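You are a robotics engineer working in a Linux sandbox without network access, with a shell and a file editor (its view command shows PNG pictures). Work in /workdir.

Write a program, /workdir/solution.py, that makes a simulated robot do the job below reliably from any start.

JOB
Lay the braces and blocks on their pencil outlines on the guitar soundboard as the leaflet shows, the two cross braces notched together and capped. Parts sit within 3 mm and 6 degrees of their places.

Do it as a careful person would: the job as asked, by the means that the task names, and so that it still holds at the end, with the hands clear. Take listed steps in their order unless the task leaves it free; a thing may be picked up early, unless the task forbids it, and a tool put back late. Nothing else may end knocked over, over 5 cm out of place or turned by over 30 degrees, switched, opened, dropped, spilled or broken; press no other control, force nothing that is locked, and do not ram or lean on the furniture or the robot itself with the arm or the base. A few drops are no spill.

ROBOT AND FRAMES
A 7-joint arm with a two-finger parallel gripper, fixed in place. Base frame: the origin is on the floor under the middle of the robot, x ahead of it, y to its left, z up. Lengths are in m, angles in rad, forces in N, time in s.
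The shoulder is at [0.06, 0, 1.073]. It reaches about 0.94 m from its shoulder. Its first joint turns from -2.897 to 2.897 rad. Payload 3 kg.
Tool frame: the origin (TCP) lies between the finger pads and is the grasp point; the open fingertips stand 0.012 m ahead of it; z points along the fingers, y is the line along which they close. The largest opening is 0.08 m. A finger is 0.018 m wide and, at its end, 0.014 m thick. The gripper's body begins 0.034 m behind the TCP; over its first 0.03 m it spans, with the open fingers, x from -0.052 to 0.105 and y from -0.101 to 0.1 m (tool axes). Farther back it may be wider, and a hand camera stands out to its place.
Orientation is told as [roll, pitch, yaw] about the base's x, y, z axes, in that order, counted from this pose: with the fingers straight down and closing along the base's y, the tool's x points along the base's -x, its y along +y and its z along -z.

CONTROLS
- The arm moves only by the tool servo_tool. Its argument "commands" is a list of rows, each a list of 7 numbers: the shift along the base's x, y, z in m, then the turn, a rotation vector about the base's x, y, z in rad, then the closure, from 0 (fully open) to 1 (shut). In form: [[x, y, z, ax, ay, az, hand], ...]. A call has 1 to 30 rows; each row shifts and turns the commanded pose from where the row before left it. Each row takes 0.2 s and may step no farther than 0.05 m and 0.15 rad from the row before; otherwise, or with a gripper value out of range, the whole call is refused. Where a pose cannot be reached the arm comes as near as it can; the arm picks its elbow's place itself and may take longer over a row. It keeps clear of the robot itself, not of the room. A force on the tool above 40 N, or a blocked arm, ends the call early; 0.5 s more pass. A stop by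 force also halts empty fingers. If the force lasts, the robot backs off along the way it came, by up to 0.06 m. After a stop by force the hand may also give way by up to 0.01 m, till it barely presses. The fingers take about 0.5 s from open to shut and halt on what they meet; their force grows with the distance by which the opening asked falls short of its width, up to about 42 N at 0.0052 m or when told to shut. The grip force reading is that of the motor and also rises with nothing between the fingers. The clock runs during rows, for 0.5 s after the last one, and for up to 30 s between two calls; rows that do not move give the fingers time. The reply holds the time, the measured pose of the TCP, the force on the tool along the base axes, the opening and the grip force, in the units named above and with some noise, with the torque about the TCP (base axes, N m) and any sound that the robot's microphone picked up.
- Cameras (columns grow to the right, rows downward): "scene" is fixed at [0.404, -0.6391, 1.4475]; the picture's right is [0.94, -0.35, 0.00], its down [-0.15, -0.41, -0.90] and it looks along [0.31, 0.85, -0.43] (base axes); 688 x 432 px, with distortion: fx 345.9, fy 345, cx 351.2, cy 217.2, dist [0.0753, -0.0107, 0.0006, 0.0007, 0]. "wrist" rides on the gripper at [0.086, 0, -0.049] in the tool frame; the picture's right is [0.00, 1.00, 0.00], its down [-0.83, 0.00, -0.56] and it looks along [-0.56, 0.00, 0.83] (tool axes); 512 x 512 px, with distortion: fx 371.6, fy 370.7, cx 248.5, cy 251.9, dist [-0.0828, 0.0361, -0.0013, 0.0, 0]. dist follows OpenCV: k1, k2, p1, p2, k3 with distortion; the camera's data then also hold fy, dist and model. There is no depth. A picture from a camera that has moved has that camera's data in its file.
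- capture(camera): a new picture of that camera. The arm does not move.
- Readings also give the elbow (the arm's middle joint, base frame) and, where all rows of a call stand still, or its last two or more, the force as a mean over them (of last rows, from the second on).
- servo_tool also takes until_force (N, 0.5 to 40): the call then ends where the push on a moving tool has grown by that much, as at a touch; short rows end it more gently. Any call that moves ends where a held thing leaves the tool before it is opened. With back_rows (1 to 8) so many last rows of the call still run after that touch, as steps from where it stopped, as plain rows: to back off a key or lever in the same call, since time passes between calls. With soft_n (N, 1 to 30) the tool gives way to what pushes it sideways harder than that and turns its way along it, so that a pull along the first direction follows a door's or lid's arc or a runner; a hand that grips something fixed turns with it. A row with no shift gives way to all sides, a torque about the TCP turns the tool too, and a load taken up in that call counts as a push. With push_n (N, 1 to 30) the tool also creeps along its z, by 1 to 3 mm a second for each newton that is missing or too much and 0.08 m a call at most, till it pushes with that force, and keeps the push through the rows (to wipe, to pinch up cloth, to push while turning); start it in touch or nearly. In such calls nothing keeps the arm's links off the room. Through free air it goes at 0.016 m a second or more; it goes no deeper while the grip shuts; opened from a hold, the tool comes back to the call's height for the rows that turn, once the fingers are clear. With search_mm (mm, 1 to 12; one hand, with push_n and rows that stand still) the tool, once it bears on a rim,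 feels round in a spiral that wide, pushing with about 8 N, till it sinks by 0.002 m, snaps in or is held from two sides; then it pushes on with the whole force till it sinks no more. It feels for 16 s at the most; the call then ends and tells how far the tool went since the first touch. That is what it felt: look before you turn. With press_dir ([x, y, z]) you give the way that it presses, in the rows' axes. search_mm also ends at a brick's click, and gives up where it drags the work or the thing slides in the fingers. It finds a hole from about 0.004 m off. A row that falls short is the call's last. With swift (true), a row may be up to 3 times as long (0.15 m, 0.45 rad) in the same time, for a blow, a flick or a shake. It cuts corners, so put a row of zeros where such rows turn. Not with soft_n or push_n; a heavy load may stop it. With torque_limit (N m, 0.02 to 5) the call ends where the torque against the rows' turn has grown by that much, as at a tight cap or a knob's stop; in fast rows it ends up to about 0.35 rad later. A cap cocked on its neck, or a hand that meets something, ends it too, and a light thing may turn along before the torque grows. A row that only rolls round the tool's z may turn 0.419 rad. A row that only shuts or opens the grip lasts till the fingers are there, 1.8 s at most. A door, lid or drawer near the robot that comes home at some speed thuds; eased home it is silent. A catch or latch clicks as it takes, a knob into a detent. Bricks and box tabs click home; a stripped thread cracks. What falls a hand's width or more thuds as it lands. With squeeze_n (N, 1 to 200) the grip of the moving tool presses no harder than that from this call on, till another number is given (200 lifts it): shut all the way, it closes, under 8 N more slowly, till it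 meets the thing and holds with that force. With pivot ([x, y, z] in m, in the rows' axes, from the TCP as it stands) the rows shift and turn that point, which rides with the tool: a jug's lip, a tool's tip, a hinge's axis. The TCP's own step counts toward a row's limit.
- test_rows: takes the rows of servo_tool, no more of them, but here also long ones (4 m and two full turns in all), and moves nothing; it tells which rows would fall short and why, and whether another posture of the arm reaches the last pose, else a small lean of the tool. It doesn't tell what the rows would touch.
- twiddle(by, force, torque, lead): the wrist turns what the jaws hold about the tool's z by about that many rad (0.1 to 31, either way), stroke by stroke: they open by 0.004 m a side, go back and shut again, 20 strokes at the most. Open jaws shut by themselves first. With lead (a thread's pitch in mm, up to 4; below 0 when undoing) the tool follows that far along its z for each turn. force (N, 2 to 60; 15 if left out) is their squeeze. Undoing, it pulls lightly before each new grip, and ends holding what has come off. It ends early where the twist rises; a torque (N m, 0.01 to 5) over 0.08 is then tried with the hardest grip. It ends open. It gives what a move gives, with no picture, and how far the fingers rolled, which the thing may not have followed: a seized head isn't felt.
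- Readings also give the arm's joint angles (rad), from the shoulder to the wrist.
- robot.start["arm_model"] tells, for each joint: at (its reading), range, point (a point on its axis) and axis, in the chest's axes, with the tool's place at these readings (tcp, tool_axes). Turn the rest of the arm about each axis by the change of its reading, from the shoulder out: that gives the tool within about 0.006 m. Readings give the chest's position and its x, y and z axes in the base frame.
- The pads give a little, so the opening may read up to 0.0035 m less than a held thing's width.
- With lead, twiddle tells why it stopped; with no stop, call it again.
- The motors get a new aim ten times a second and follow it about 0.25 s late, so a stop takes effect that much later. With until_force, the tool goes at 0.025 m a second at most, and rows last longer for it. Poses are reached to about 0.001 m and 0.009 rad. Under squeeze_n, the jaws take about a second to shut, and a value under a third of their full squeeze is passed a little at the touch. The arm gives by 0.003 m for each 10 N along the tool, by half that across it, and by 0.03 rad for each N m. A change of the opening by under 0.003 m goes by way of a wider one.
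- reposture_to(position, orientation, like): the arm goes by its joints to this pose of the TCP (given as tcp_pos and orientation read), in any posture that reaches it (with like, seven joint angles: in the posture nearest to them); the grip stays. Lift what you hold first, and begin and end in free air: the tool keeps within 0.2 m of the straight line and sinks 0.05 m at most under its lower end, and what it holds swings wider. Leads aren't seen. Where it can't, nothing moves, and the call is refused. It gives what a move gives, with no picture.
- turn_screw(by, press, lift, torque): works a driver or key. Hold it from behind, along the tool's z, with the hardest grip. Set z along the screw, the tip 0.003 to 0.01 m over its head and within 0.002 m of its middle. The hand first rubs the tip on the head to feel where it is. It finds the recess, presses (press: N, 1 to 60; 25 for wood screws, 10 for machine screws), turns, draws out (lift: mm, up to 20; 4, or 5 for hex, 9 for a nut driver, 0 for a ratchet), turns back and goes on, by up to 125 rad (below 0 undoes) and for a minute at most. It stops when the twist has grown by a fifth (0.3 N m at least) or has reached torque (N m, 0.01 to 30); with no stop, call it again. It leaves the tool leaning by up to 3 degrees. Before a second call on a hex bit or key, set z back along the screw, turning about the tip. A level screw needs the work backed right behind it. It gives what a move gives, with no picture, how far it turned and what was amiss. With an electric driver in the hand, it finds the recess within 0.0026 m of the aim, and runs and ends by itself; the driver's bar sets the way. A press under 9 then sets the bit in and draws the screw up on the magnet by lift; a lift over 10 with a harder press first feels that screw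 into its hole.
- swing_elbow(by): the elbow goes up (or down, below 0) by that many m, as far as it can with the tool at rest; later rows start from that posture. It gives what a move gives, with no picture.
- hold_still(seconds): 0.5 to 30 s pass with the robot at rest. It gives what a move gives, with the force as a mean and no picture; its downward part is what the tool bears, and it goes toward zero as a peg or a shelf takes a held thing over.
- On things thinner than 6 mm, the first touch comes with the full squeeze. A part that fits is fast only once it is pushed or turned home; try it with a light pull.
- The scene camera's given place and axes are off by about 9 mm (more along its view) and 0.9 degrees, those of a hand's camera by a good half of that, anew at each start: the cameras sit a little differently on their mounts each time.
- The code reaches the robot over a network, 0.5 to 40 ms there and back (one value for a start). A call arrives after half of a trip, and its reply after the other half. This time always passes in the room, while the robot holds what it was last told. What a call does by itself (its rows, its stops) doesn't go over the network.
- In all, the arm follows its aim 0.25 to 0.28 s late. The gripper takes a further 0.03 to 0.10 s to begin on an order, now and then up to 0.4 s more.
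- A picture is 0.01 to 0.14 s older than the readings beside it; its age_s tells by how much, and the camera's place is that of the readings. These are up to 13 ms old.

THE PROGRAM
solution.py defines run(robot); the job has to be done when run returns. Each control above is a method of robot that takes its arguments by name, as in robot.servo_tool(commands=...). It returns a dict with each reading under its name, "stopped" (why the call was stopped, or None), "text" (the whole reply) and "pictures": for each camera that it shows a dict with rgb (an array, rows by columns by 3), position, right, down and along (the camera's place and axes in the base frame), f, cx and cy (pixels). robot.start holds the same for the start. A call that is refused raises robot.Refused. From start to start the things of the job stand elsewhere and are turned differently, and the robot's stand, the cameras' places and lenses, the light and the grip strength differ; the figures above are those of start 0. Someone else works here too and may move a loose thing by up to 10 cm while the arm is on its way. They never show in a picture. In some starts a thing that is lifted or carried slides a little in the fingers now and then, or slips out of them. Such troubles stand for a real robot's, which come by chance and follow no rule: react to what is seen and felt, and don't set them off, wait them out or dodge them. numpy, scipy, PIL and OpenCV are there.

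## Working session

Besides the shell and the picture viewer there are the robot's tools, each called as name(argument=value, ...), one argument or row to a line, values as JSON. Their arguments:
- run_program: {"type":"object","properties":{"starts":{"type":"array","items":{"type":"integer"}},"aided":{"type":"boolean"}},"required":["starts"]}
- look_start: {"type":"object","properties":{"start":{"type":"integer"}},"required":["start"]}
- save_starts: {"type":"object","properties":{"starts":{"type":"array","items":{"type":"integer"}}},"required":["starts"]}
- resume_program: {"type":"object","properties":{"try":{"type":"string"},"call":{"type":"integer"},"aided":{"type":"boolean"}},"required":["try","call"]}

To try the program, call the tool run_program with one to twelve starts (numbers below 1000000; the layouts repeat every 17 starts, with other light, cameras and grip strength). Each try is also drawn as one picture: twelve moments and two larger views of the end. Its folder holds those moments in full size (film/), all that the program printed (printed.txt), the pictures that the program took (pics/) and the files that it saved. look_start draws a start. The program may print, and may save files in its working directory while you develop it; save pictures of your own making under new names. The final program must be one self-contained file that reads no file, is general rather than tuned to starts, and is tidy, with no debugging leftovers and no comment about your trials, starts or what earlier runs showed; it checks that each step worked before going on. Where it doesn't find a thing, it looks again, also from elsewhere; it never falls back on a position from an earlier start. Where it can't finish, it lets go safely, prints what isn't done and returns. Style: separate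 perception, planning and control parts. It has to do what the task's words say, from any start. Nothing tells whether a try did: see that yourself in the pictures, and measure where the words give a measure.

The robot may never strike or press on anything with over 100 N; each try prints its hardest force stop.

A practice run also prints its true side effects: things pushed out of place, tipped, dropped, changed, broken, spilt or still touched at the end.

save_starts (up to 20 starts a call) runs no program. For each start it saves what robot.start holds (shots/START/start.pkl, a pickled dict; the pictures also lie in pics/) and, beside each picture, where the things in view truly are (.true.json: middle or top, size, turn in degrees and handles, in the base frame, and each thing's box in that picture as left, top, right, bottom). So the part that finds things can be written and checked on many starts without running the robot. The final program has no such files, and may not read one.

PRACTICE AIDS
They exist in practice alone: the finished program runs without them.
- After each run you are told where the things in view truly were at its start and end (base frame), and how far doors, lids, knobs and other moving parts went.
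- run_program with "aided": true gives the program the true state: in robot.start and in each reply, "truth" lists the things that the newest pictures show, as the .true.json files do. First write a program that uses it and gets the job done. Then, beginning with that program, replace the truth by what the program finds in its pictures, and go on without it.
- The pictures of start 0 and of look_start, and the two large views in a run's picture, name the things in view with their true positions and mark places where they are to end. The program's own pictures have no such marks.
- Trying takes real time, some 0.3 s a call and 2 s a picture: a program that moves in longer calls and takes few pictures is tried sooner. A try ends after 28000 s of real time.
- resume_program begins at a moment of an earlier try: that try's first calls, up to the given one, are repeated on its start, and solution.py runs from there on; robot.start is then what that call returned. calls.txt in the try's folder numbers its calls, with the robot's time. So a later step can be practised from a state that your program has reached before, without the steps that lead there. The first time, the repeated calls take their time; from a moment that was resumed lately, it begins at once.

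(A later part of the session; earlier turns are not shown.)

```bash
cd /workdir && cat src/50_reach.py; sed -n 1,260p src/55_room.py
```

```text
# ======================================================================================
# Planning: what the arm reaches, and where to look from
# ======================================================================================

def azimuth(point):
    return np.arctan2(point[1] - SHOULDER[1], point[0] - SHOULDER[0])


def heading_and_lean(tool):
    """The tool's turn about the vertical, as the wrist unwinds it, and its lean after that."""
    axes = tool @ FINGERS_DOWN
    middle = azimuth(tool[:3, 3]) + np.pi / 4
    heading = middle + wrap(np.arctan2(axes[1, 0] - axes[0, 1], axes[0, 0] + axes[1, 1]) - middle)
    return heading, rotation_vector(turn(z=-heading) @ axes)


def tool_pose(position, heading, lean=(0, 0, 0)):
    return shift(*position) @ turn(z=heading) @ turn(*lean) @ FINGERS_DOWN


def between(start, end, step=0.045, angle=0.13):
    """Tool poses on the straight way from start (left out) to end."""
    (first, lean_first), (last, lean_last) = heading_and_lean(start), heading_and_lean(end)
    swing = np.hypot(last - first, np.linalg.norm(lean_last - lean_first))
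    count = int(np.ceil(max(np.linalg.norm(end[:3, 3] - start[:3, 3]) / step, swing / angle, 1e-6)))
    return [tool_pose(start[:3, 3] + t * (end[:3, 3] - start[:3, 3]), first + t * (last - first),
                      lean_first + t * (lean_last - lean_first))
            for t in np.arange(1, count + 1) / count]


def stood_off(tool):
    """The tool pose, shifted away from the robot as far as the folded arm needs to move at ease."""
    outward, along = unit((tool[:3, 3] - SHOULDER) * (1, 1, 0)), tool[:3, 2]
    wrist = tool[:3, 3] - 0.207 * along - 0.088 * unit(outward - along * (outward @ along)) - SHOULDER
    missing = np.sqrt(max(0.235 ** 2 - wrist[2] ** 2, 0)) - wrist @ outward
    return shift(*max(missing, 0) * outward) @ tool


class Kinematics:
    """Where the arm is for a tool pose, in its plain posture with the elbow up."""

    LOW = np.array([-2.6, -1.5, -0.1, 0.62, -1.5, 0.0, -3.55])
    HIGH = np.array([2.6, 1.6, 0.1, 3.02, 1.5, 2.8, 2.0])

    def __init__(self, start):
        model, chest = start["arm_model"], np.array(start["chest position"])
        self.zero, self.axes = np.array(model["at"]), unit(np.array(model["axis"]))
        self.points = chest + model["point"]
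        self.tool = frame(chest + model["tcp"], np.array(model["tool_axes"]).T)
        self.missed = []            # tool poses that the real arm didn't get to

    def forward(self, joints):
        """The tool's pose, and each joint's axis and a point on it."""
        moved, axes, points = np.eye(4), [], []
        for axis, point, change in zip(self.axes, self.points, joints - self.zero):
            axes.append(moved[:3, :3] @ axis)
            points.append(apply(moved, point))
            spin = cv2.Rodrigues(axis * change)[0]
            moved = moved @ frame(point - spin @ point, spin)
        return moved @ self.tool, np.array(axes), np.array(points)

    def posture(self, tool):
        """The joint angles for this tool pose; None where the arm doesn't get there."""
        if (not 0.15 < np.linalg.norm(tool[:3, 3] - 0.207 * tool[:3, 2] - SHOULDER) < 0.81
                or any(np.abs((tool - pose) * (0.1, 0.1, 0.1, 1)).max() < 0.015 for pose in self.missed)):
            return None
        bearing, free = azimuth(tool[:3, 3]), [0, 1, 3, 4, 5, 6]
        joints = np.array([bearing, 0.4, 0, 1.8, 0, 1.0, bearing - heading_and_lean(tool)[0]])
        for _ in range(14):
            reached, axes, points = self.forward(joints)
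            gap = np.r_[tool[:3, 3] - reached[:3, 3], rotation_vector(tool @ inverse(reached))]
            if np.abs(gap).max() < 0.002:
                return joints
            slopes = np.c_[np.cross(axes, reached[:3, 3] - points), axes].T[:, free]
            step = np.linalg.solve(slopes.T @ slopes + 1e-4 * np.eye(6), slopes.T @ gap)
            joints[free] += step * min(1, 0.6 / np.abs(step).max())
            joints = np.clip(joints, self.LOW, self.HIGH)
        return None

    def forearm(self, joints):
        """Points along the forearm and through the wrist."""
        _, axes, points = self.forward(joints)
        return np.vstack([np.linspace(points[3], points[5], 6), points[5] + np.outer((-0.07, 0.07), axes[5])])


def viewpoints(eye, target, heading):
    """Tool poses that put the camera at eye, aimed at target; the handiest first."""
    axis = unit(np.asarray(target) - eye)
    right = unit(np.cross(axis, (0.8, 0.6, 0.0)) if abs(axis[2]) > 0.9 else np.cross(axis, UP))
    camera = frame(eye, np.array([right, np.cross(axis, right), axis]).T)
    tools = [camera @ turn(z=roll) @ inverse(CAMERA_SEAT) for roll in np.arange(0, 2 * np.pi, np.pi / 8)]
    costs = [abs(turned - heading) + 2 * np.linalg.norm(lean) for turned, lean in map(heading_and_lean, tools)]
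    return [tools[i] for i in np.argsort(costs) if tools[i][2, 2] < -0.6]


def aimed_at(target, distance, heading, pitch):
    """The tool pose whose camera sees target from this distance."""
    tool = tool_pose((0, 0, 0), heading, (0, pitch, 0))
    return shift(*(target - apply(tool @ CAMERA_SEAT, (0, 0, distance)))) @ tool


# ======================================================================================
# Planning: clearances, routes and grasps
# ======================================================================================

def box_points(x_range, y_range, z_range, spacing):
    """Points on the surface of a box."""
    ticks = [np.linspace(low, high, int(abs(high - low) / spacing) + 2) for low, high in (x_range, y_range, z_range)]
    points = np.stack(np.meshgrid(*ticks, indexing="ij"), axis=-1)
    outer = np.ones(points.shape[:3], bool)
    outer[1:-1, 1:-1, 1:-1] = False
    return points[outer]


@functools.cache
def finger_points(shut, opening):
    """The room (tool frame) that the fingers need between two openings."""
    tip = box_points((-0.0095, 0.0095), (shut / 2 + 0.001, opening / 2 + 0.0155), (-0.010, FINGERTIP), 0.003)
    root = box_points((-0.013, 0.013), (shut / 2 + 0.001, opening / 2 + 0.028), (-0.034, -0.012), 0.005)
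    return np.vstack([tip, root, tip * (1, -1, 1), root * (1, -1, 1)])


HAND_BODY = np.vstack([box_points((-0.056, 0.109), (-0.105, 0.105), (-0.07, -0.034), 0.006),
                       box_points((-0.06, 0.06), (-0.06, 0.06), (-0.26, -0.07), 0.015)])
ARM_GIRTH = 0.075 * unit(box_points((-1, 1), (-1, 1), (-1, 0), 0.45) - (0, 0, 0.01))


class Room:
    """A height map of the bench with the parts on it."""

    def __init__(self, bench, parts):
        self.bench, self.heights = bench, bench.ground.copy()
        self.to_board = inverse(bench.board)
        for part in parts:
            local = apply(self.to_board @ part.pose, part.shape.skin(0.7 * MM))
            np.maximum.at(self.heights, self.cells(local), local[:, 2])

    def berth(self):
        """The heights down to which the fingers keep a good distance from the parts."""
        return widened(np.where(self.heights > self.bench.ground, self.heights + 2 * MM, np.float32(-1)), 3)

    def cells(self, local):
        grid = self.bench.grid
        return tuple(np.clip(np.round((local[:, :2] - grid.origin) / grid.cell).astype(int),
                             0, np.array(grid.shape) - 1).T)

    def gap(self, pose, points, heights=None):
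        """How far the points, given in this pose's frame, can sink before one of them touches."""
        local = apply(self.to_board @ pose, points)
        return (local[:, 2] - (self.heights if heights is None else heights)[self.cells(local)]).min()

    def admits(self, tool, shut, opening):
        return self.gap(tool, finger_points(shut, opening)) > 0.7 * MM and self.gap(tool, HAND_BODY) > 3 * MM

    def crowds(self, tool, shut, opening):
        return self.gap(tool, finger_points(shut, opening), self.berth) < 0

    def reached(self, arm, *tools):
        """Whether the arm gets to all these poses with its forearm clear."""
        return all((joints := arm.posture(tool)) is not None
                   and self.gap(np.eye(4), (arm.forearm(joints)[:, None] + ARM_GIRTH).reshape(-1, 3)) > 0
                   for tool in tools)

    def worked_at(self, arm, tool):
        """Whether the arm gets to this pose from above."""
        return self.reached(arm, tool, shift(z=LIFT) @ tool, overlooking(tool))


LIFT = 0.025                # how far the tool goes straight up from a grasp


def overlooking(tool):
    return stood_off(shift(z=0.06) @ tool)


def plan_route(arm, room, start, goal, points):
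    """Tool poses from start to goal: up, across and down, as low as is safe.

    points (tool frame) are all that moves with the tool.  None if no route is in reach.
    """
    margin, first, last = 0.025, heading_and_lean(start), heading_and_lean(goal)
    middle = apply(room.bench.board, (-0.02, 0, start[2, 3] - room.bench.board[2, 3]))
    detours = [[], [tool_pose(goal[:3, 3], *first)], [tool_pose(start[:3, 3], *last)],
               [tool_pose(middle, *first), tool_pose(middle, *last)],
               [tool_pose(middle, first[0]), tool_pose(middle, last[0])]]
    routes = []
    for number, detour in enumerate(detours):
        stops = [start, *detour, goal]
        swept = [start] + [p for a, b in zip(stops, stops[1:]) for p in between(a, b, 0.012, 0.06)]
        height = max([p[2, 3] + margin - gap for p in swept if (gap := room.gap(p, points)) < margin], default=0)
        route = [stood_off(shift(z=max(0, height - p[2, 3])) @ p) for p in stops]
        routes.append((max(height, min(start[2, 3], goal[2, 3])) + 0.01 * number, route))
    for _, route in sorted(routes, key=lambda option: option[0]):
        if room.reached(arm, *(p for a, b in zip(route, route[1:]) for p in between(a, b, 0.08, 0.35))):
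            return route + [goal]
    return None


@dataclass
class Move:
    """A part, how the tool holds it, and where it is then laid down."""
    part: Part
    hold: np.ndarray        # the tool's pose in the part's frame
    goal: np.ndarray
    width: float
    opening: float
    cost: float
    askew: float = 0.0      # how far the pads have to roll the part as they shut on it
    support: Part = None    # the block that it is laid on

    @property
    def pick(self):
        """The tool's pose at the grip; from the side it is a little high, so that the part rolls clear of its support."""
        if not self.askew:
            return self.part.pose @ self.hold
        rolled = levelled(self.part) @ self.part.shape.turned(turn(x=self.askew)[:3, :3])
        return rolled @ shift(y=-np.sign(self.askew) * 0.38 * self.part.shape.size[2]) @ self.hold


RELEASE_GAP = 0.005
WIDEST_GRIP = 0.06
EASY = 4.5                  # the cost up to which a move is made without looking for a better way
SLIDE_REACH = 0.006         # a part that is this near to its goal is slid there


@functools.cache
def holds(shape, stance, turning):
    """The ways to hold a part that is to be set down in this stance, the best first.

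    Each is a cost, the width between the fingers and (cost, tool pose) for several depths.
    """
    options = []
    for quarter in range(4):
        facing = inverse(shape.stances[stance]) @ turn(z=quarter * np.pi / 2)
        span, width, _ = np.abs(facing[:3, :3].T) @ shape.size
        if width > WIDEST_GRIP:
            continue
        if shape in BLOCKS and not stance:
            found = block_holds(shape, span, quarter % 2)
        else:
            found = (turning_holds if turning else bar_holds)(shape, facing)
        for cost, tools in found:
            tools = [(extra, facing @ tool @ FINGERS_DOWN) for extra, tool in tools]
            options.append((cost + quarter % 2 * (0.5 if shape in BLOCKS else 3), width,
                            [t for t in tools if apply(inverse(t[1]), shape.corners)[:, 2].min() > -0.03]))
    return sorted(options, key=lambda option: option[0])


def block_holds(shape, span, by_its_ends):
    """Near the top at any lean; for a block that lies flat, also toward the face that is up."""
    for lean, side in itertools.product(np.radians((0, 8, 16, 24, 32, 37, 40, 43, 46, 50, 55)), (1, -1)):
        for offset in span / 2 + np.array([-0.004, 0, 0.003]) if by_its_ends and lean > 0.6 else [0]:
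            yield 6 * lean + offset / 0.03, [(extra, shift(side * offset, 0, shape.size[2] - depth) @ turn(y=side * lean))
                                             for extra, depth in ((0, 0.011), (0.1, 0.005), (0.2, 0.018))]


def bar_holds(shape, facing):
    """With the fingertips down beside the bar; a grip on its top edge or its very end is the last resort."""
    x, y, z = apply(inverse(facing), shape.skin(0.001)).T
    end = x.max()
    inner = [offset for offset in np.arange(-0.14, 0.141, 0.01) if abs(offset) < max(end - 0.012, MM)]
    for offset in inner + [side * (end + out) for side in (1, -1) for out in (-0.006, -0.002, 0.002, 0.004) if end + out > MM]:
        top = min(z[(np.abs(x - offset) < 0.005) & (side * y > y.max() - 0.2 * MM)].max(initial=0) for side in (1, -1))
        deepest = max(MM, 0.2 * top - 0.5 * MM)
        for lean in np.radians((0, -10, 10, -20, 20, -30, -40)):
            for extra, tips in ((0, np.arange(deepest, top - 2.4 * MM, 1.2 * MM)),
                                (EASY, [top - 2 * MM] if top > 2.99 * MM else [])):
                yield (6 * abs(lean) + abs(offset) / 0.015 + extra + EASY * (offset not in inner),
                       [(2.5 * (tip - deepest) / top, shift(offset, 0, tip + 0.0095 * abs(np.sin(lean)))
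                         @ turn(y=lean) @ shift(z=FINGERTIP)) for tip in tips])


def turning_holds(shape, facing):
    """With a corner of the pads on a short part's ends, so that the hand can turn it over."""
    corners = apply(inverse(facing), shape.corners)
    middle = corners[corners[:, 1] > corners[:, 1].max() - 0.1 * MM].mean(axis=0) * (1, 0, 1)
    for lean, side in itertools.product(np.radians((46, 50, 55, 60, 66)), (1, -1)):
        yield lean, [(100 * along - 300 * depth + 1,
                      shift(*middle) @ turn(y=side * lean) @ shift(side * along, 0, FINGERTIP - depth))
                     for along, depth in itertools.product((0.005, 0.0065, 0.008), (0.0007, 0.0015, 0.0025))]


class Grasps:
    """The ways to take a part where it lies and set it down in a stance; the room must not hold the part."""

    def __init__(self, arm, room, part, stance=0):
        self.arm, self.room, self.part = arm, room, part
        self.holds = holds(part.shape, stance, stance != part.stance)
        self.twins = [twin for twin in part.shape.twins
                      if (part.pose @ twin @ inverse(part.shape.stances[stance]))[2, 2] > -0.45]
        self.picks = functools.cache(self.picks)

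    def picks(self, number):
        """(cost, twin, hold, opening) of those holds of one kind that fit the part where it lies."""
        room, picks = self.room, []
        cost, width, depths = self.holds[number]
        for twin, (extra, hold) in itertools.product(self.twins, depths):
            pick = self.part.pose @ twin @ hold
            if pick[2, 2] < -0.5 and abs(pick[2, 1]) < 0.45:
                spare = next((s for s in (0.012, 0.007) if room.admits(pick, width, width + s)), None)
                if spare and room.worked_at(self.arm, pick):
                    picks.append((cost + extra + (spare < 0.01) + room.crowds(pick, width, width + spare) + strain(pick)
                                  + 3 * (1 + pick[2, 2]) + 2 * abs(pick[2, 1]), twin, hold, width + spare))
        return sorted(picks, key=lambda pick: pick[0])

    def any(self, limit=np.inf):
        """Whether the part can be taken at all, or at a cost under this limit."""
        return any(pick[0] < limit for number, (least, _, _) in enumerate(self.holds) if least < limit
                   for pick in self.picks(number))

    def move_to(self, goal, limit=np.inf):
        """The best move that also fits the part at this goal, or None."""
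        room, best = self.room, None
        for number, (least, width, _) in enumerate(self.holds):
            if least >= limit:
                break
            for cost, twin, hold, opening in self.picks(number):
                place = goal @ hold
                cost += strain(place)
                if cost < limit and room.admits(place, width, width + RELEASE_GAP):
                    cost += room.crowds(place, width, width + RELEASE_GAP)
                    if cost < limit and room.worked_at(self.arm, place):
                        best, limit = Move(self.part, twin @ hold, goal @ inverse(twin), width, opening, cost), cost
        return best


def strain(tool):
    """The cost of a wrist that is wound far round, and of an arm that is tightly folded."""
    lifted = shift(z=LIFT) @ tool
    return 0.1 * abs(heading_and_lean(tool)[0] - azimuth(tool[:3, 3]) - 0.6) + 120 * np.linalg.norm(stood_off(lifted) - lifted)


def plan_grasp(arm, room, part, goal, limit=np.inf):
    return Grasps(arm, room, part).move_to(goal, limit)


def roomy_spots(room, size, parts):
    """Level frames where a part of this size has room, the best first."""
    bench, scored = room.bench, []
    taken = np.vstack([apply(inverse(bench.board) @ p.pose, p.shape.skin(0.02))[:, :2] for p in parts]
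                      + [along_outline(WORKBOARD, 0.02)[0]])
    length, width = size[:2] + (0.012, 0.024)
    around = box_points((-length / 2, length / 2), (-width / 2, width / 2), (0, 0.001), 0.004)
    for rank, spot in flat_spots(bench, size):
        corners = placed_outline(spot, rectangle(min(length, 0.12 + 0.3 * length), width))
        if room.gap(bench.board @ spot, around) > -0.5 * MM and apply(spot, around)[:, 0].min() > BENCH_FRONT:
            scored.append((rank - np.linalg.norm(corners[:, None] - taken, axis=2).min(), bench.board @ spot))
    chosen = []
    for _, spot in sorted(scored, key=lambda option: option[0]):
        if len(chosen) < 64 and not any(np.abs((spot - other) * (0.1, 0.1, 0.1, 1)).max() < 0.05 for other in chosen):
            chosen.append(spot)
    return chosen


def flat_spots(bench, size):
    """Level frames at many headings on bare felt, else on the soundboard."""
    foot = rectangle(min(size[0], 0.1 + 0.3 * size[0]) + 0.02, size[1] + 0.02)
    surfaces = [(mat @ shift(z=MAT_Z), 0) for mat in bench.mats] + [(shift(y=-0.11), 1)]
    for (surface, rank), x, y, eighth in itertools.product(surfaces, np.arange(-0.12, 0.121, 0.03),
                                                          np.arange(-0.075, 0.076, 0.015), range(8)):
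```

```bash
cd /workdir && sed -n 261,508p src/55_room.py
```

```text
        spot = surface @ shift(x, y) @ turn(z=eighth * np.pi / 4)
        if np.allclose(bench.ground_at(placed_outline(spot, foot)), spot[2, 3]):
            yield rank, spot


def settlings(size, turned):
    """(cost, pose) of the ways to let a part go; one that is turned over may be left to drop the last bit."""
    if not turned:
        return [(0, np.eye(4))]
    options = []
    for share, drop in itertools.product((0, 0.45, -0.45, 0.7, -0.7), (0, 0.002, 0.004, 0.006)):
        edge, angle = shift(y=-np.sign(share) * size[1] / 2), share * np.arctan2(size[1], size[2])
        if drop == 0 or size[2] < 0.02:
            options.append((2 * abs(share) + 300 * drop, shift(z=drop) @ edge @ turn(x=angle) @ inverse(edge)))
    return sorted(options, key=lambda option: option[0])


def plan_parking(arm, bench, parts, part, stance, suits=lambda pose: True, spots=64):
    """A move that sets the part down on a free spot in this stance, where that suits what is to follow."""
    others, rest = [other for other in parts if other is not part], part.shape.stances[stance]
    grasps, best = Grasps(arm, Room(bench, others), part, stance), None
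    size = np.abs(rest[:3, :3]) @ part.shape.size
    for rank, spot in enumerate(roomy_spots(grasps.room, size, others)[:spots]):
        if best and (rank % 16 == 0 or best.cost < 1):
            break
        for handicap, settling in settlings(size, stance != part.stance):
            move = grasps.move_to(spot @ settling @ rest, best.cost - handicap - 0.3 if best else np.inf)
            if move and suits(spot @ rest):
                best = replace(move, cost=move.cost + handicap)
    return best


SIDE_OPENING = 0.05


def side_grips(arm, room, part, most_askew=45, margin=0.0, ways=(1, -1)):
    """Grips from the side on a fallen bar that lies high up, the flattest first; their goal is left open."""
    width, side = part.shape.size[1], -np.sign(part.pose[2, 1])
    offsets = (0.014, 0.0155, 0.017) if part.shape.size[0] < WIDEST_GRIP else (0.045, 0.034)
    for askew, offset, way, facing in itertools.product(range(24, most_askew + 1, 3), offsets, ways, (0, np.pi)):
        hold = shift(way * offset, 0, FINGERTIP + 0.5 * MM) @ turn(z=facing) @ FINGERS_DOWN
        move = Move(part, hold, None, width, SIDE_OPENING, 1.0, side * np.radians(askew))
        if (room.gap(move.pick, HAND_BODY) > 3 * MM + margin and room.admits(move.pick, width, SIDE_OPENING)
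                and room.worked_at(arm, move.pick)):
            yield move


def plan_side_grip(arm, bench, others, part):
    """The move that takes a fallen bar from the top of a block and stands it on a free spot."""
    room = Room(bench, others)
    for move in itertools.islice(side_grips(arm, room, part), 4):
        for spot in roomy_spots(room, part.shape.size, others):
            move.goal = shift(z=3 * MM) @ spot @ turn(x=np.sign(move.askew) * np.radians(8))
            place = move.goal @ move.hold
            if strain(place) < 0.3 and room.admits(shift(z=2 * MM) @ place, move.width, 0.024) and room.worked_at(arm, place):
                return move
    return None


def perches(part, block):
    """Poses of a fallen part on top of a block, and the ways along it that stick out: a short one lies at a corner."""
    stance, size = part.shape.stances[part.stance], part.shape.size
    balanced = stance @ shift(-part.shape.skin(0.001)[:, 0].mean())
    for heading in np.radians((90, -90, 0, 180) if size[0] < WIDEST_GRIP else (90, -90, 65, -65, 115, -115)):
        top = upright(block).pose @ turn(z=heading) @ shift(z=block.shape.size[2])
        if size[0] >= WIDEST_GRIP:
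            yield top @ balanced, (1, -1)
            continue
        along, across, _ = np.abs(turn(z=heading)[:3, :3]) @ block.shape.size / 2
        for way in (1, -1):
            yield top @ shift(way * (along - 3.5 * MM) * stance[0, 0], (across - size[2] / 2 - MM) * stance[1, 2]) @ balanced, (way,)


def plan_perching(arm, grasps, block, most_askew):
    """The move that lays a fallen part on top of a block, where it can be gripped from the side."""
    for goal, ways in perches(grasps.part, block):
        grips = side_grips(arm, grasps.room, Part(grasps.part.shape, goal), most_askew, 2 * MM, ways)
        if len(list(itertools.islice(grips, 2))) == 2 and (move := grasps.move_to(goal)):
            return replace(move, support=block)
    return None


def plan_raising(arm, bench, parts, part):
    """The next step in standing a fallen part up.

    A block, or a short part on its narrow side, is turned over in the hand.  Any other part goes
    on top of a block, where there is room for the hand to grip it from the side.
    """
    def turning(pose):
        lying = Part(part.shape, pose)
        return plan_parking(arm, bench, others + [lying], lying, int(stance[2, 2] < 0), spots=24)

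    others, stance = [other for other in parts if other is not part], part.shape.stances[part.stance]
    length, width, height = np.abs(stance[:3, :3]) @ part.shape.size
    if part.shape in BLOCKS or length < WIDEST_GRIP and height > width:
        move = turning(part.pose)
        return replace(move, part=part) if move else plan_parking(arm, bench, parts, part, part.stance, turning, spots=16)
    if move := plan_side_grip(arm, bench, others, part):
        return move
    grasps = Grasps(arm, Room(bench, others), part, part.stance)
    if not grasps.any():
        return None
    blocks = sorted((p for p in others if p.shape in BLOCKS), key=lambda p: (p.stance, p.shape is TAIL))
    for block in blocks:
        if abs(block.pose[2, 2]) > 0.999 and (move := plan_perching(arm, grasps, block, 39)):
            return move
    for block, most_askew in itertools.product(blocks, (33, 39)):
        if move := plan_parking(arm, bench, parts, block, 0,
                                lambda pose: plan_perching(arm, grasps, Part(block.shape, pose), most_askew)):
            return move
    return None


def upright(part):
    return Part(part.shape, max((part.pose @ twin for twin in part.shape.twins), key=lambda pose: pose[2, 2]))


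@dataclass
class Drag:
    """A part that the fingers don't get round, and a stroke of the shut fingertips that pulls it into the open."""
    part: Part
    start: np.ndarray
    end: np.ndarray
    goal: np.ndarray
    support = None


def plan_drag(arm, bench, parts, part):
    """Pull the part till it can be gripped: sideways by one end, along its length, or along the workboard's end."""
    room, alone = Room(bench, [other for other in parts if other is not part]), Room(bench, [part])
    if Grasps(arm, room, part, part.stance).any(EASY):
        return None
    level, size = part.level, part.shape.size
    core = (part.shape.skin(0.003) - part.shape.middle) * (1 - 3 * MM / size) + part.shape.middle
    grips = [level @ shift(end * (size[0] / 2 - 0.002)) @ turn(z=np.pi / 2) for end in (1, -1)]
    grips += [level, frame(part.middle, bench.board[:3, :3])]
    for distance, side, grip in itertools.product((0.012, 0.02, 0.035, 0.055, 0.09, 0.13, 0.17, 0.21, 0.25), (1, -1), grips):
        motions = [shift(*side * way * grip[:3, 0]) for way in np.linspace(0, distance, 12)]
        moved = Part(part.shape, motions[-1] @ part.pose)
        if (apply(room.to_board, moved.middle)[0] < BENCH_FRONT + 0.012
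                or min(room.gap(motion @ part.pose, core) for motion in motions) < -MM):
            continue
        tools = (grip @ shift(*aside) @ turn(z=quarter * np.pi / 2) @ FINGERS_DOWN for quarter in range(4)
                 for aside in [(0, 0), *circle(0.002)[::8], *circle(0.004)[::8], *circle(0.006)[::8], *circle(0.008)[::8]])
        starts = (shift(z=-alone.gap(tool, finger_points(0, 0))) @ tool for tool in tools)
        start = next((start for start in starts if all(room.admits(motion @ start, 0, 0.002) for motion in motions)
                      and room.worked_at(arm, start) and room.worked_at(arm, motions[-1] @ start)), None)
        if start is not None and Grasps(arm, room, moved, part.stance).any(EASY):
            return Drag(part, start, motions[-1] @ start, moved.pose)
    return None


def plan_move(arm, bench, parts, loose, part, goal):
    """The next step toward the goal: straight there, by way of a free spot, or to clear the way."""
    def clear_away(other):
        for _ in parts:
            other = next((p for p in parts if p is not other and covers(bench, p, other)), other)
        return plan_parking(arm, bench, parts, other, other.stance) or plan_drag(arm, bench, parts, other)

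    others = [other for other in parts if other is not part]
    room, neighbours = Room(bench, others), [other for other in loose if other is not part]
    if not lies_at(part, goal, SLIDE_REACH):
        for other in neighbours:
            if (covers(bench, other, part)
                    or Room(bench, [other]).gap(goal @ shift(z=MM), widened_skin(part.shape, 0.7 * MM)) < 0):
                return clear_away(other)
    if part.stance:
        return plan_raising(arm, bench, parts, part) or plan_drag(arm, bench, parts, part)
    direct = plan_grasp(arm, room, part, goal)
    if direct and (direct.cost < EASY or lies_at(part, goal, SLIDE_REACH)):
        return direct
    near = [other for other in neighbours if (other.shape in BLOCKS or not direct)
            and min(np.linalg.norm(other.middle[:2] - p[:2]) for p in (part.middle, goal[:3, 3])) < 0.2]
    for other in in_the_way(arm, bench, others, near, part, goal, EASY if direct else np.inf):
        if move := clear_away(other):
            return move
    if Grasps(arm, room, Part(part.shape, goal)).any(EASY):
        direct = plan_parking(arm, bench, parts, part, 0, spots=32,
                              suits=lambda spot: plan_grasp(arm, room, Part(part.shape, spot), goal, EASY)) or direct
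    return direct or plan_drag(arm, bench, parts, part)


def in_the_way(arm, bench, others, movable, part, goal, limit):
    """As few of the movable parts as have to go for the part to be moved to its goal; none if that doesn't help."""
    def enough(gone):
        return gone and plan_grasp(arm, Room(bench, [p for p in others if p not in gone]), part, goal, limit)

    gone = sorted(movable, key=lambda p: np.linalg.norm(p.middle - part.middle))
    if not enough(gone):
        return []
    for other in gone[::-1]:
        if enough(fewer := [p for p in gone if p is not other]):
            gone = fewer
    return gone


def covers(bench, part, other):
    """Whether the part lies over some of the other."""
    if np.linalg.norm(part.middle - other.middle) > (part.shape.size[0] + other.shape.size[0]) / 2 + 0.02:
        return False
    upper, lower = (Room(bench, [p]).heights for p in (part, other))
    return opened((upper > lower + MM) & (lower > bench.ground), 3).any()


def lap(pose):
    """The foot of the notch of a cross brace in this pose."""
    return apply(pose, (NOTCH_AT, 0, 0))


def widened_skin(shape, by):
    return (shape.skin(0.002) - shape.middle) * (1 + np.array([2 * by, 2 * by, 0]) / shape.size) + shape.middle


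def roomy_side(room, move):
    """The small level shift from the goal at which the part comes down clear of its neighbours."""
    skin, fingers = widened_skin(move.part.shape, 3.5 * MM), finger_points(move.width, move.width + 0.003)
    shifts = [np.eye(4)] + [shift(*offset) for radius in (2 * MM, 3.5 * MM) for offset in circle(radius)[::4]]
    return max(shifts, key=lambda aside: min(room.gap(aside @ move.goal, skin), -3 * MM,
                                             room.gap(aside @ move.goal @ move.hold, fingers)))


def plan_view(arm, room, start, eye, target, points):
    """A tool pose whose camera is at eye, or near it, and aimed at target; None if the arm gets to none."""
    outward = unit((eye - SHOULDER) * (1, 1, 0))
    for out, up in sorted(itertools.product(np.arange(-0.3, 0.16, 0.03), (0, 0.04, 0.08)), key=lambda o: np.hypot(*o)):
        for tool in viewpoints(eye + out * outward + up * UP, target, heading_and_lean(start)[0]):
            if np.allclose(stood_off(tool), tool) and room.gap(tool, points) > 0.025 and room.reached(arm, tool):
                return tool
    return None


def centred(part, tool):
    """The part's pose once the pads have shut on it and lined it up between them."""
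    axes = part.pose[:3, :3]
    across = axes[:, np.abs(tool[:3, 1] @ axes).argmax()]
    across = across * np.sign(across @ tool[:3, 1])
    pivot = tool[:3, 3] + across * ((part.middle - tool[:3, 3]) @ across)
    return shift(*tool[:3, 3]) @ turn(*np.cross(across, tool[:3, 1])) @ shift(*-pivot) @ part.pose


def lies_at(part, goal, within):
    """Whether the part's middle is this near to the goal's, and it is hardly turned against it."""
    gap = part.middle - apply(goal, part.shape.middle)
    turned = min(np.linalg.norm(rotation_vector(inverse(goal) @ part.pose @ twin)) for twin in part.shape.twins)
    return (np.hypot(*gap[:2]) < within and abs(gap[2]) < 2 * MM
            and turned < min(0.03 * within / MM, 3 * within / part.shape.size[0]))
```

```bash
cd /workdir && cat src/60_control.py src/65_scout.py
```

```text
# ======================================================================================
# Control: the arm and the hand
# ======================================================================================

class Arm:
    """Moves the tool through poses, and keeps the last readings.

    Rows are steps of the commanded pose, which the robot doesn't tell; aim is an estimate
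    of it, drawn toward the measured pose after each call.
    """

    def __init__(self, robot):
        self.robot, self.kinematics = robot, Kinematics(robot.start)
        self.reading = robot.start
        self.aim = self.pose
        self.closure = max(0.0, 1 - self.opening / FULL_OPENING)
        self.held_width = None

    @property
    def pose(self):
        axes = Rotation.from_euler("xyz", self.reading["orientation"]).as_matrix()
        return frame(self.reading["tcp_pos"], axes) @ FINGERS_DOWN

    @property
    def opening(self):
        return self.reading["width"]

    def error(self, goal):
        """The shift and the turn that are left to the goal."""
        return goal[:3, 3] - self.pose[:3, 3], rotation_vector(goal @ inverse(self.pose))

    def send(self, path, **options):
        """One call along a path that begins at the aim; tells why it was stopped, if it was."""
        rows = [[*(b[:3, 3] - a[:3, 3]), *rotation_vector(b @ inverse(a)), self.closure] for a, b in zip(path, path[1:])]
        try:
            self.reading = self.robot.servo_tool(commands=np.array(rows).tolist(), **options)
        except self.robot.Refused as refusal:
            raise Trouble(f"a move was refused: {refusal}") from refusal
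        stopped, (gap, spin) = self.reading["stopped"], self.error(path[-1])
        travel = np.abs(path[-1] - path[0]).max()
        if stopped or np.linalg.norm(gap) > 4 * MM or np.linalg.norm(spin) > 0.03:
            share = 1
        else:
            share = 0 if travel == 0 else 0.35 if travel < 0.03 else 0.1
        self.aim = frame(path[-1][:3, 3] - share * gap, (turn(*-share * spin) @ path[-1])[:3, :3])
        if self.held_width and ("left the tool" in (stopped or "") or self.opening < 0.4 * self.held_width):
            self.held_width = None
            raise Dropped("the part slipped out of the fingers")
        return stopped

    def follow(self, poses, step=0.045, **options):
        """Go through the poses on straight lines; tells why it was stopped, if it was."""
        for _ in range(12):
            path, reached = [self.aim], 0
            for pose in poses:
                path += between(path[-1], pose, step)
                reached += len(path) <= 31
            stopped = self.send(path[:31], **options)
            poses = poses[reached:]
            if stopped or not poses:
                return stopped
        raise FellShort("the arm makes no headway")

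    def go(self, poses, step=0.045):
        """Move through free air."""
        for last_try in (False, True):
            stopped = self.follow(poses, step)
            if stopped:
                raise Trouble(f"the arm was stopped: {stopped}")
            gap, spin = self.error(poses[-1])
            if np.linalg.norm(gap) < 0.008 and np.linalg.norm(spin) < 0.06:
                return
            if last_try or np.linalg.norm(gap) > 0.04:
                self.kinematics.missed += poses[-1:] * (not self.tangled)
                raise FellShort("the arm fell short")
            poses = poses[-1:]

    def rise(self, height, step=0.006):
        self.follow([shift(z=height) @ self.aim], step)

    def travel(self, route, step=0.045):
        """Go along a route leg by leg, keeping the elbow up."""
        for goal in route:
            legs = between(self.aim, goal, 0.35, 1.3)
            for pose in legs if np.abs(goal - self.aim).max() > 0.003 else []:
                self.go([pose], step)
                _, shoulder, swing, elbow = self.reading["joint angles"][:4]
                if abs(swing) > 0.7 and abs(np.sin(swing) * shoulder) > 0.1 and elbow < 2.9:
                    self.try_to(self.robot.swing_elbow, by=0.3)

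    def try_to(self, control, **arguments):
        """Call a control that changes the arm's posture; tells whether it was taken."""
        try:
            self.reading = control(**arguments)
        except self.robot.Refused:
            return False
        self.aim = self.pose
        return True

    @property
    def tangled(self):
        """Whether the joints have drifted far from the plain posture."""
        return abs(self.reading["joint angles"][2]) > 1.5

    def untangle(self, bearing):
        """Go up into free air, and into the plain posture over the bench at this bearing."""
        home = tool_pose(apply(turn(z=bearing), (0.42, 0, -0.07)) + SHOULDER, bearing + 0.5)
        self.rise(LIFT)
        self.follow([stood_off(shift(z=max(0, 0.95 - self.pose[2, 3])) @ self.aim)], 0.03)
        self.follow([shift(*home[:3, 3] - self.aim[:3, 3]) @ self.aim], 0.03)
        if not self.try_to(self.robot.reposture_to, position=home[:3, 3].tolist(), orientation=[0, 0, bearing + 0.5],
                           like=self.kinematics.posture(home).tolist()):
            self.follow([home], 0.03)

    def settle(self, goal, within, tries=5):
        """The joints stick a little, so nudge the tool till it rests near enough."""
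        for _ in range(tries):
            self.go([goal])
            gap, spin = self.error(goal)
            if np.abs(gap).max() < within and np.abs(spin).max() < 0.008:
                return

    def feel(self, goal, force, step=0.001):
        """Creep toward the goal till something bears on the tool; tells whether something did."""
        return self.follow([goal], step, until_force=force) is not None

    def open_to(self, opening):
        self.closure, self.held_width = float(np.clip(1 - opening / FULL_OPENING, 0, 1)), None
        self.send([self.aim] * 3)

    def shut(self, squeeze):
        self.closure = 1.0
        if self.send([self.aim] * 5, squeeze_n=squeeze):
            self.send([self.aim] * 5)
        self.held_width = self.opening

    def move_to(self, goal, room, points, step=0.045):
        """Travel to the goal over all that is in the room; points are what moves with the tool."""
        for last_try in (False, True):
            if last_try or self.tangled:
                self.untangle(azimuth(room.bench.board[:3, 3]))
            route = plan_route(self.kinematics, room, self.aim, goal, points)
            try:
                if route is None:
                    raise FellShort("there is no way for the arm")
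                return self.travel(route, step)
            except FellShort:
                if last_try:
                    raise

    def hand_points(self):
        return np.vstack([HAND_BODY, finger_points(0, round(self.opening, 2) + 0.005)])

    def picture(self):
        self.send([self.aim] * 2)
        return View(self.robot.capture(camera="wrist")["pictures"]["wrist"], self.pose, self.opening)


# ======================================================================================
# Control: taking the camera round
# ======================================================================================

CRISP_ENOUGH = 0.3


class Scout:
    """Looks with the hand camera, and keeps what is known of the bench and the parts."""

    def __init__(self, arm):
        self.arm, self.parts, self.doubted, self.mirages = arm, [], [], []
        self.calibration = self.board = self.bench = None

    def others(self, part):
        return [other for other in self.parts if other is not part]

    def room(self, without=None):
        return Room(self.bench, self.others(without))

    def find_board(self):
        """Find the soundboard in the scene camera's picture, then measure it from all sides."""
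        arm = self.arm
        scene = View(arm.robot.start["pictures"]["scene"])
        for aside in (0.9, -0.9, None):
            try:
                self.measure_board(find_soundboard(scene, shift(SHOULDER[0], 0, USUAL_HEIGHT), 0.85)[1])
                return
            except Trouble:
                if aside is None:
                    raise
            arm.travel([shift(z=0.1) @ arm.aim, tool_pose(SHOULDER + apply(turn(z=aside), (0.4, 0, 0.1)), aside)])
            scene = View(arm.robot.capture(camera="scene")["pictures"]["scene"])

    def measure_board(self, board):
        arm, bearing = self.arm, azimuth(board[:3, 3])
        arm.travel([shift(z=max(0, 1.08 - arm.pose[2, 3])) @ arm.pose, aimed_at(board[:3, 3], 0.38, bearing, 0.45)])
        views = [arm.picture()]
        score, board = find_soundboard(views[0], board, 0.12)
        if score < 0.4:
            raise Trouble("the soundboard isn't in view")
        for distance, heading, pitch in [(0.26, -1.5, 0), (0.22, -0.6, 0.45), (0.22, 0.3, 0), (0.26, 1.5, 0),
                                         (0.30, 2.9, 0.1), (0.24, 1.2, 0.5)]:
            arm.travel([aimed_at(board[:3, 3], distance, bearing + heading, pitch)])
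            views.append(arm.picture())
        self.calibration = Calibration(views, board)
        self.board = self.calibration.board
        self.bench = Bench(self.board)

    def picture(self):
        view = self.calibration.correct(self.arm.picture())
        self.bench.mark_relief(view)
        return view

    def look(self, eye, target):
        """The view from about there, in a list; the list is empty if the arm can't get there."""
        arm, room = self.arm, self.room()
        tool = plan_view(arm.kinematics, room, arm.aim, eye, target, arm.hand_points())
        try:
            if tool is not None:
                arm.move_to(tool, room, arm.hand_points())
                return [self.picture()]
        except Trouble as trouble:
            print(f"Leaving out a view: {trouble}.")
        return []

    def look_round(self, axes, distance, bearings):
        """Views of a level frame's origin from these sides."""
        return [view for bearing in bearings for view in
                self.look(apply(axes @ turn(z=bearing), distance * np.array([0.57, 0, 0.82])), axes[:3, 3])]

    def survey(self, keep=(), height=0.34):
        """Go over the whole bench, and find everything anew but the parts to keep."""
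        self.arm.open_to(FULL_OPENING)
        views = []
        for row, x in enumerate((0.13, -0.02, -0.17)):
            for y in np.linspace(-0.55, 0.55, round(2.04 / height))[::1 - 2 * (row % 2)]:
                views += self.look(apply(self.board, (x, 0.93 * y, height)), apply(self.board, (1.15 * x + 0.03, y, 0)))
        risers, self.bench = self.bench.risers, Bench(self.board, views)
        for view in views:
            self.bench.mark_relief(view)
        for riser in risers:
            self.bench.add_riser(riser)
        self.parts, self.doubted, self.mirages = list(keep), [], []
        self.search(views)

    def search(self, views):
        """Enter the missing parts that these views show."""
        wanted = [shape for shape, _ in PLACES]
        for part in self.parts:
            if part.shape in wanted:
                wanted.remove(part.shape)
        found = find_parts(views, self.bench, wanted, self.parts + self.mirages)
        for part in found:
            self.parts.append(set_level(part, self.bench, 4 * MM) or part)
            self.bench.note_riser_under(self.parts[-1])
        return found

    def search_near(self, point):
        self.arm.open_to(FULL_OPENING)
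        axes = shift(*point[:2], self.board[2, 3]) @ turn(z=azimuth(point))
        return self.search(self.look_round(axes, 0.3, (-2.5, -1.3, 0, 1.3, 2.5)))

    def examine(self, part):
        """Measure a part from three sides; if it is gone, look for it round about.

        What the wide views show again and the close ones don't bear out is a mirage.
        """
        distance = max(0.16, 0.85 * part.shape.size[0]) + part.shape.size[2]
        for _ in range(3):
            views = self.look_round(part.level, distance, (1.9, 0.3, -1.25))
            found = identify(part, views, self.others(part) + self.bench.risers, self.bench)
            if found.fit < CRISP_ENOUGH:
                break
            off_centre = np.linalg.norm(found.middle - part.middle) > 0.015
            part.shape, part.pose, part.sure = found.shape, found.pose, not off_centre
            if part.sure:
                return self.bench.note_riser_under(part)
        self.parts.remove(part)
        if any(overlap(part, other) for other in self.doubted):
            self.mirages.append(part)
        self.doubted.append(part)
        self.search_near(part.middle)
        raise Trouble(f"the {part.shape.name} isn't where it was seen")

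    def still_there(self, part):
        """Whether a picture from where the arm is shows the part where it was measured."""
        views, others = [self.picture()], self.others(part) + self.bench.risers
        check = fit_part(part, views, others, RESTING * 0.1, (10, 6, 4))
        return check.fit > 0.3 and part.shape.distance(slid_into_place(check, views, others).pose, part.pose) < 4 * MM

    def review(self, parts):
        """Those of the parts on the soundboard that views all round it don't show as they were."""
        self.arm.open_to(FULL_OPENING)
        views = [view for y, bearings in ((0.1, (0.2, 1.6, 2.9)), (-0.1, (3.4, -1.6, -0.2)))
                 for view in self.look_round(self.board @ shift(y=y), 0.27, bearings)]
        changed = []
        for part in parts:
            others = self.others(part)
            check = fit_part(fit_part(part, views, others, RESTING, (6, 4)), views, others, RESTING, (3, 2, 1.5), sharp=True)
            if crispness(check, views, others) < CRISP_ENOUGH or not lies_at(check, part.pose, MM):
                changed.append(part)
        return changed
```

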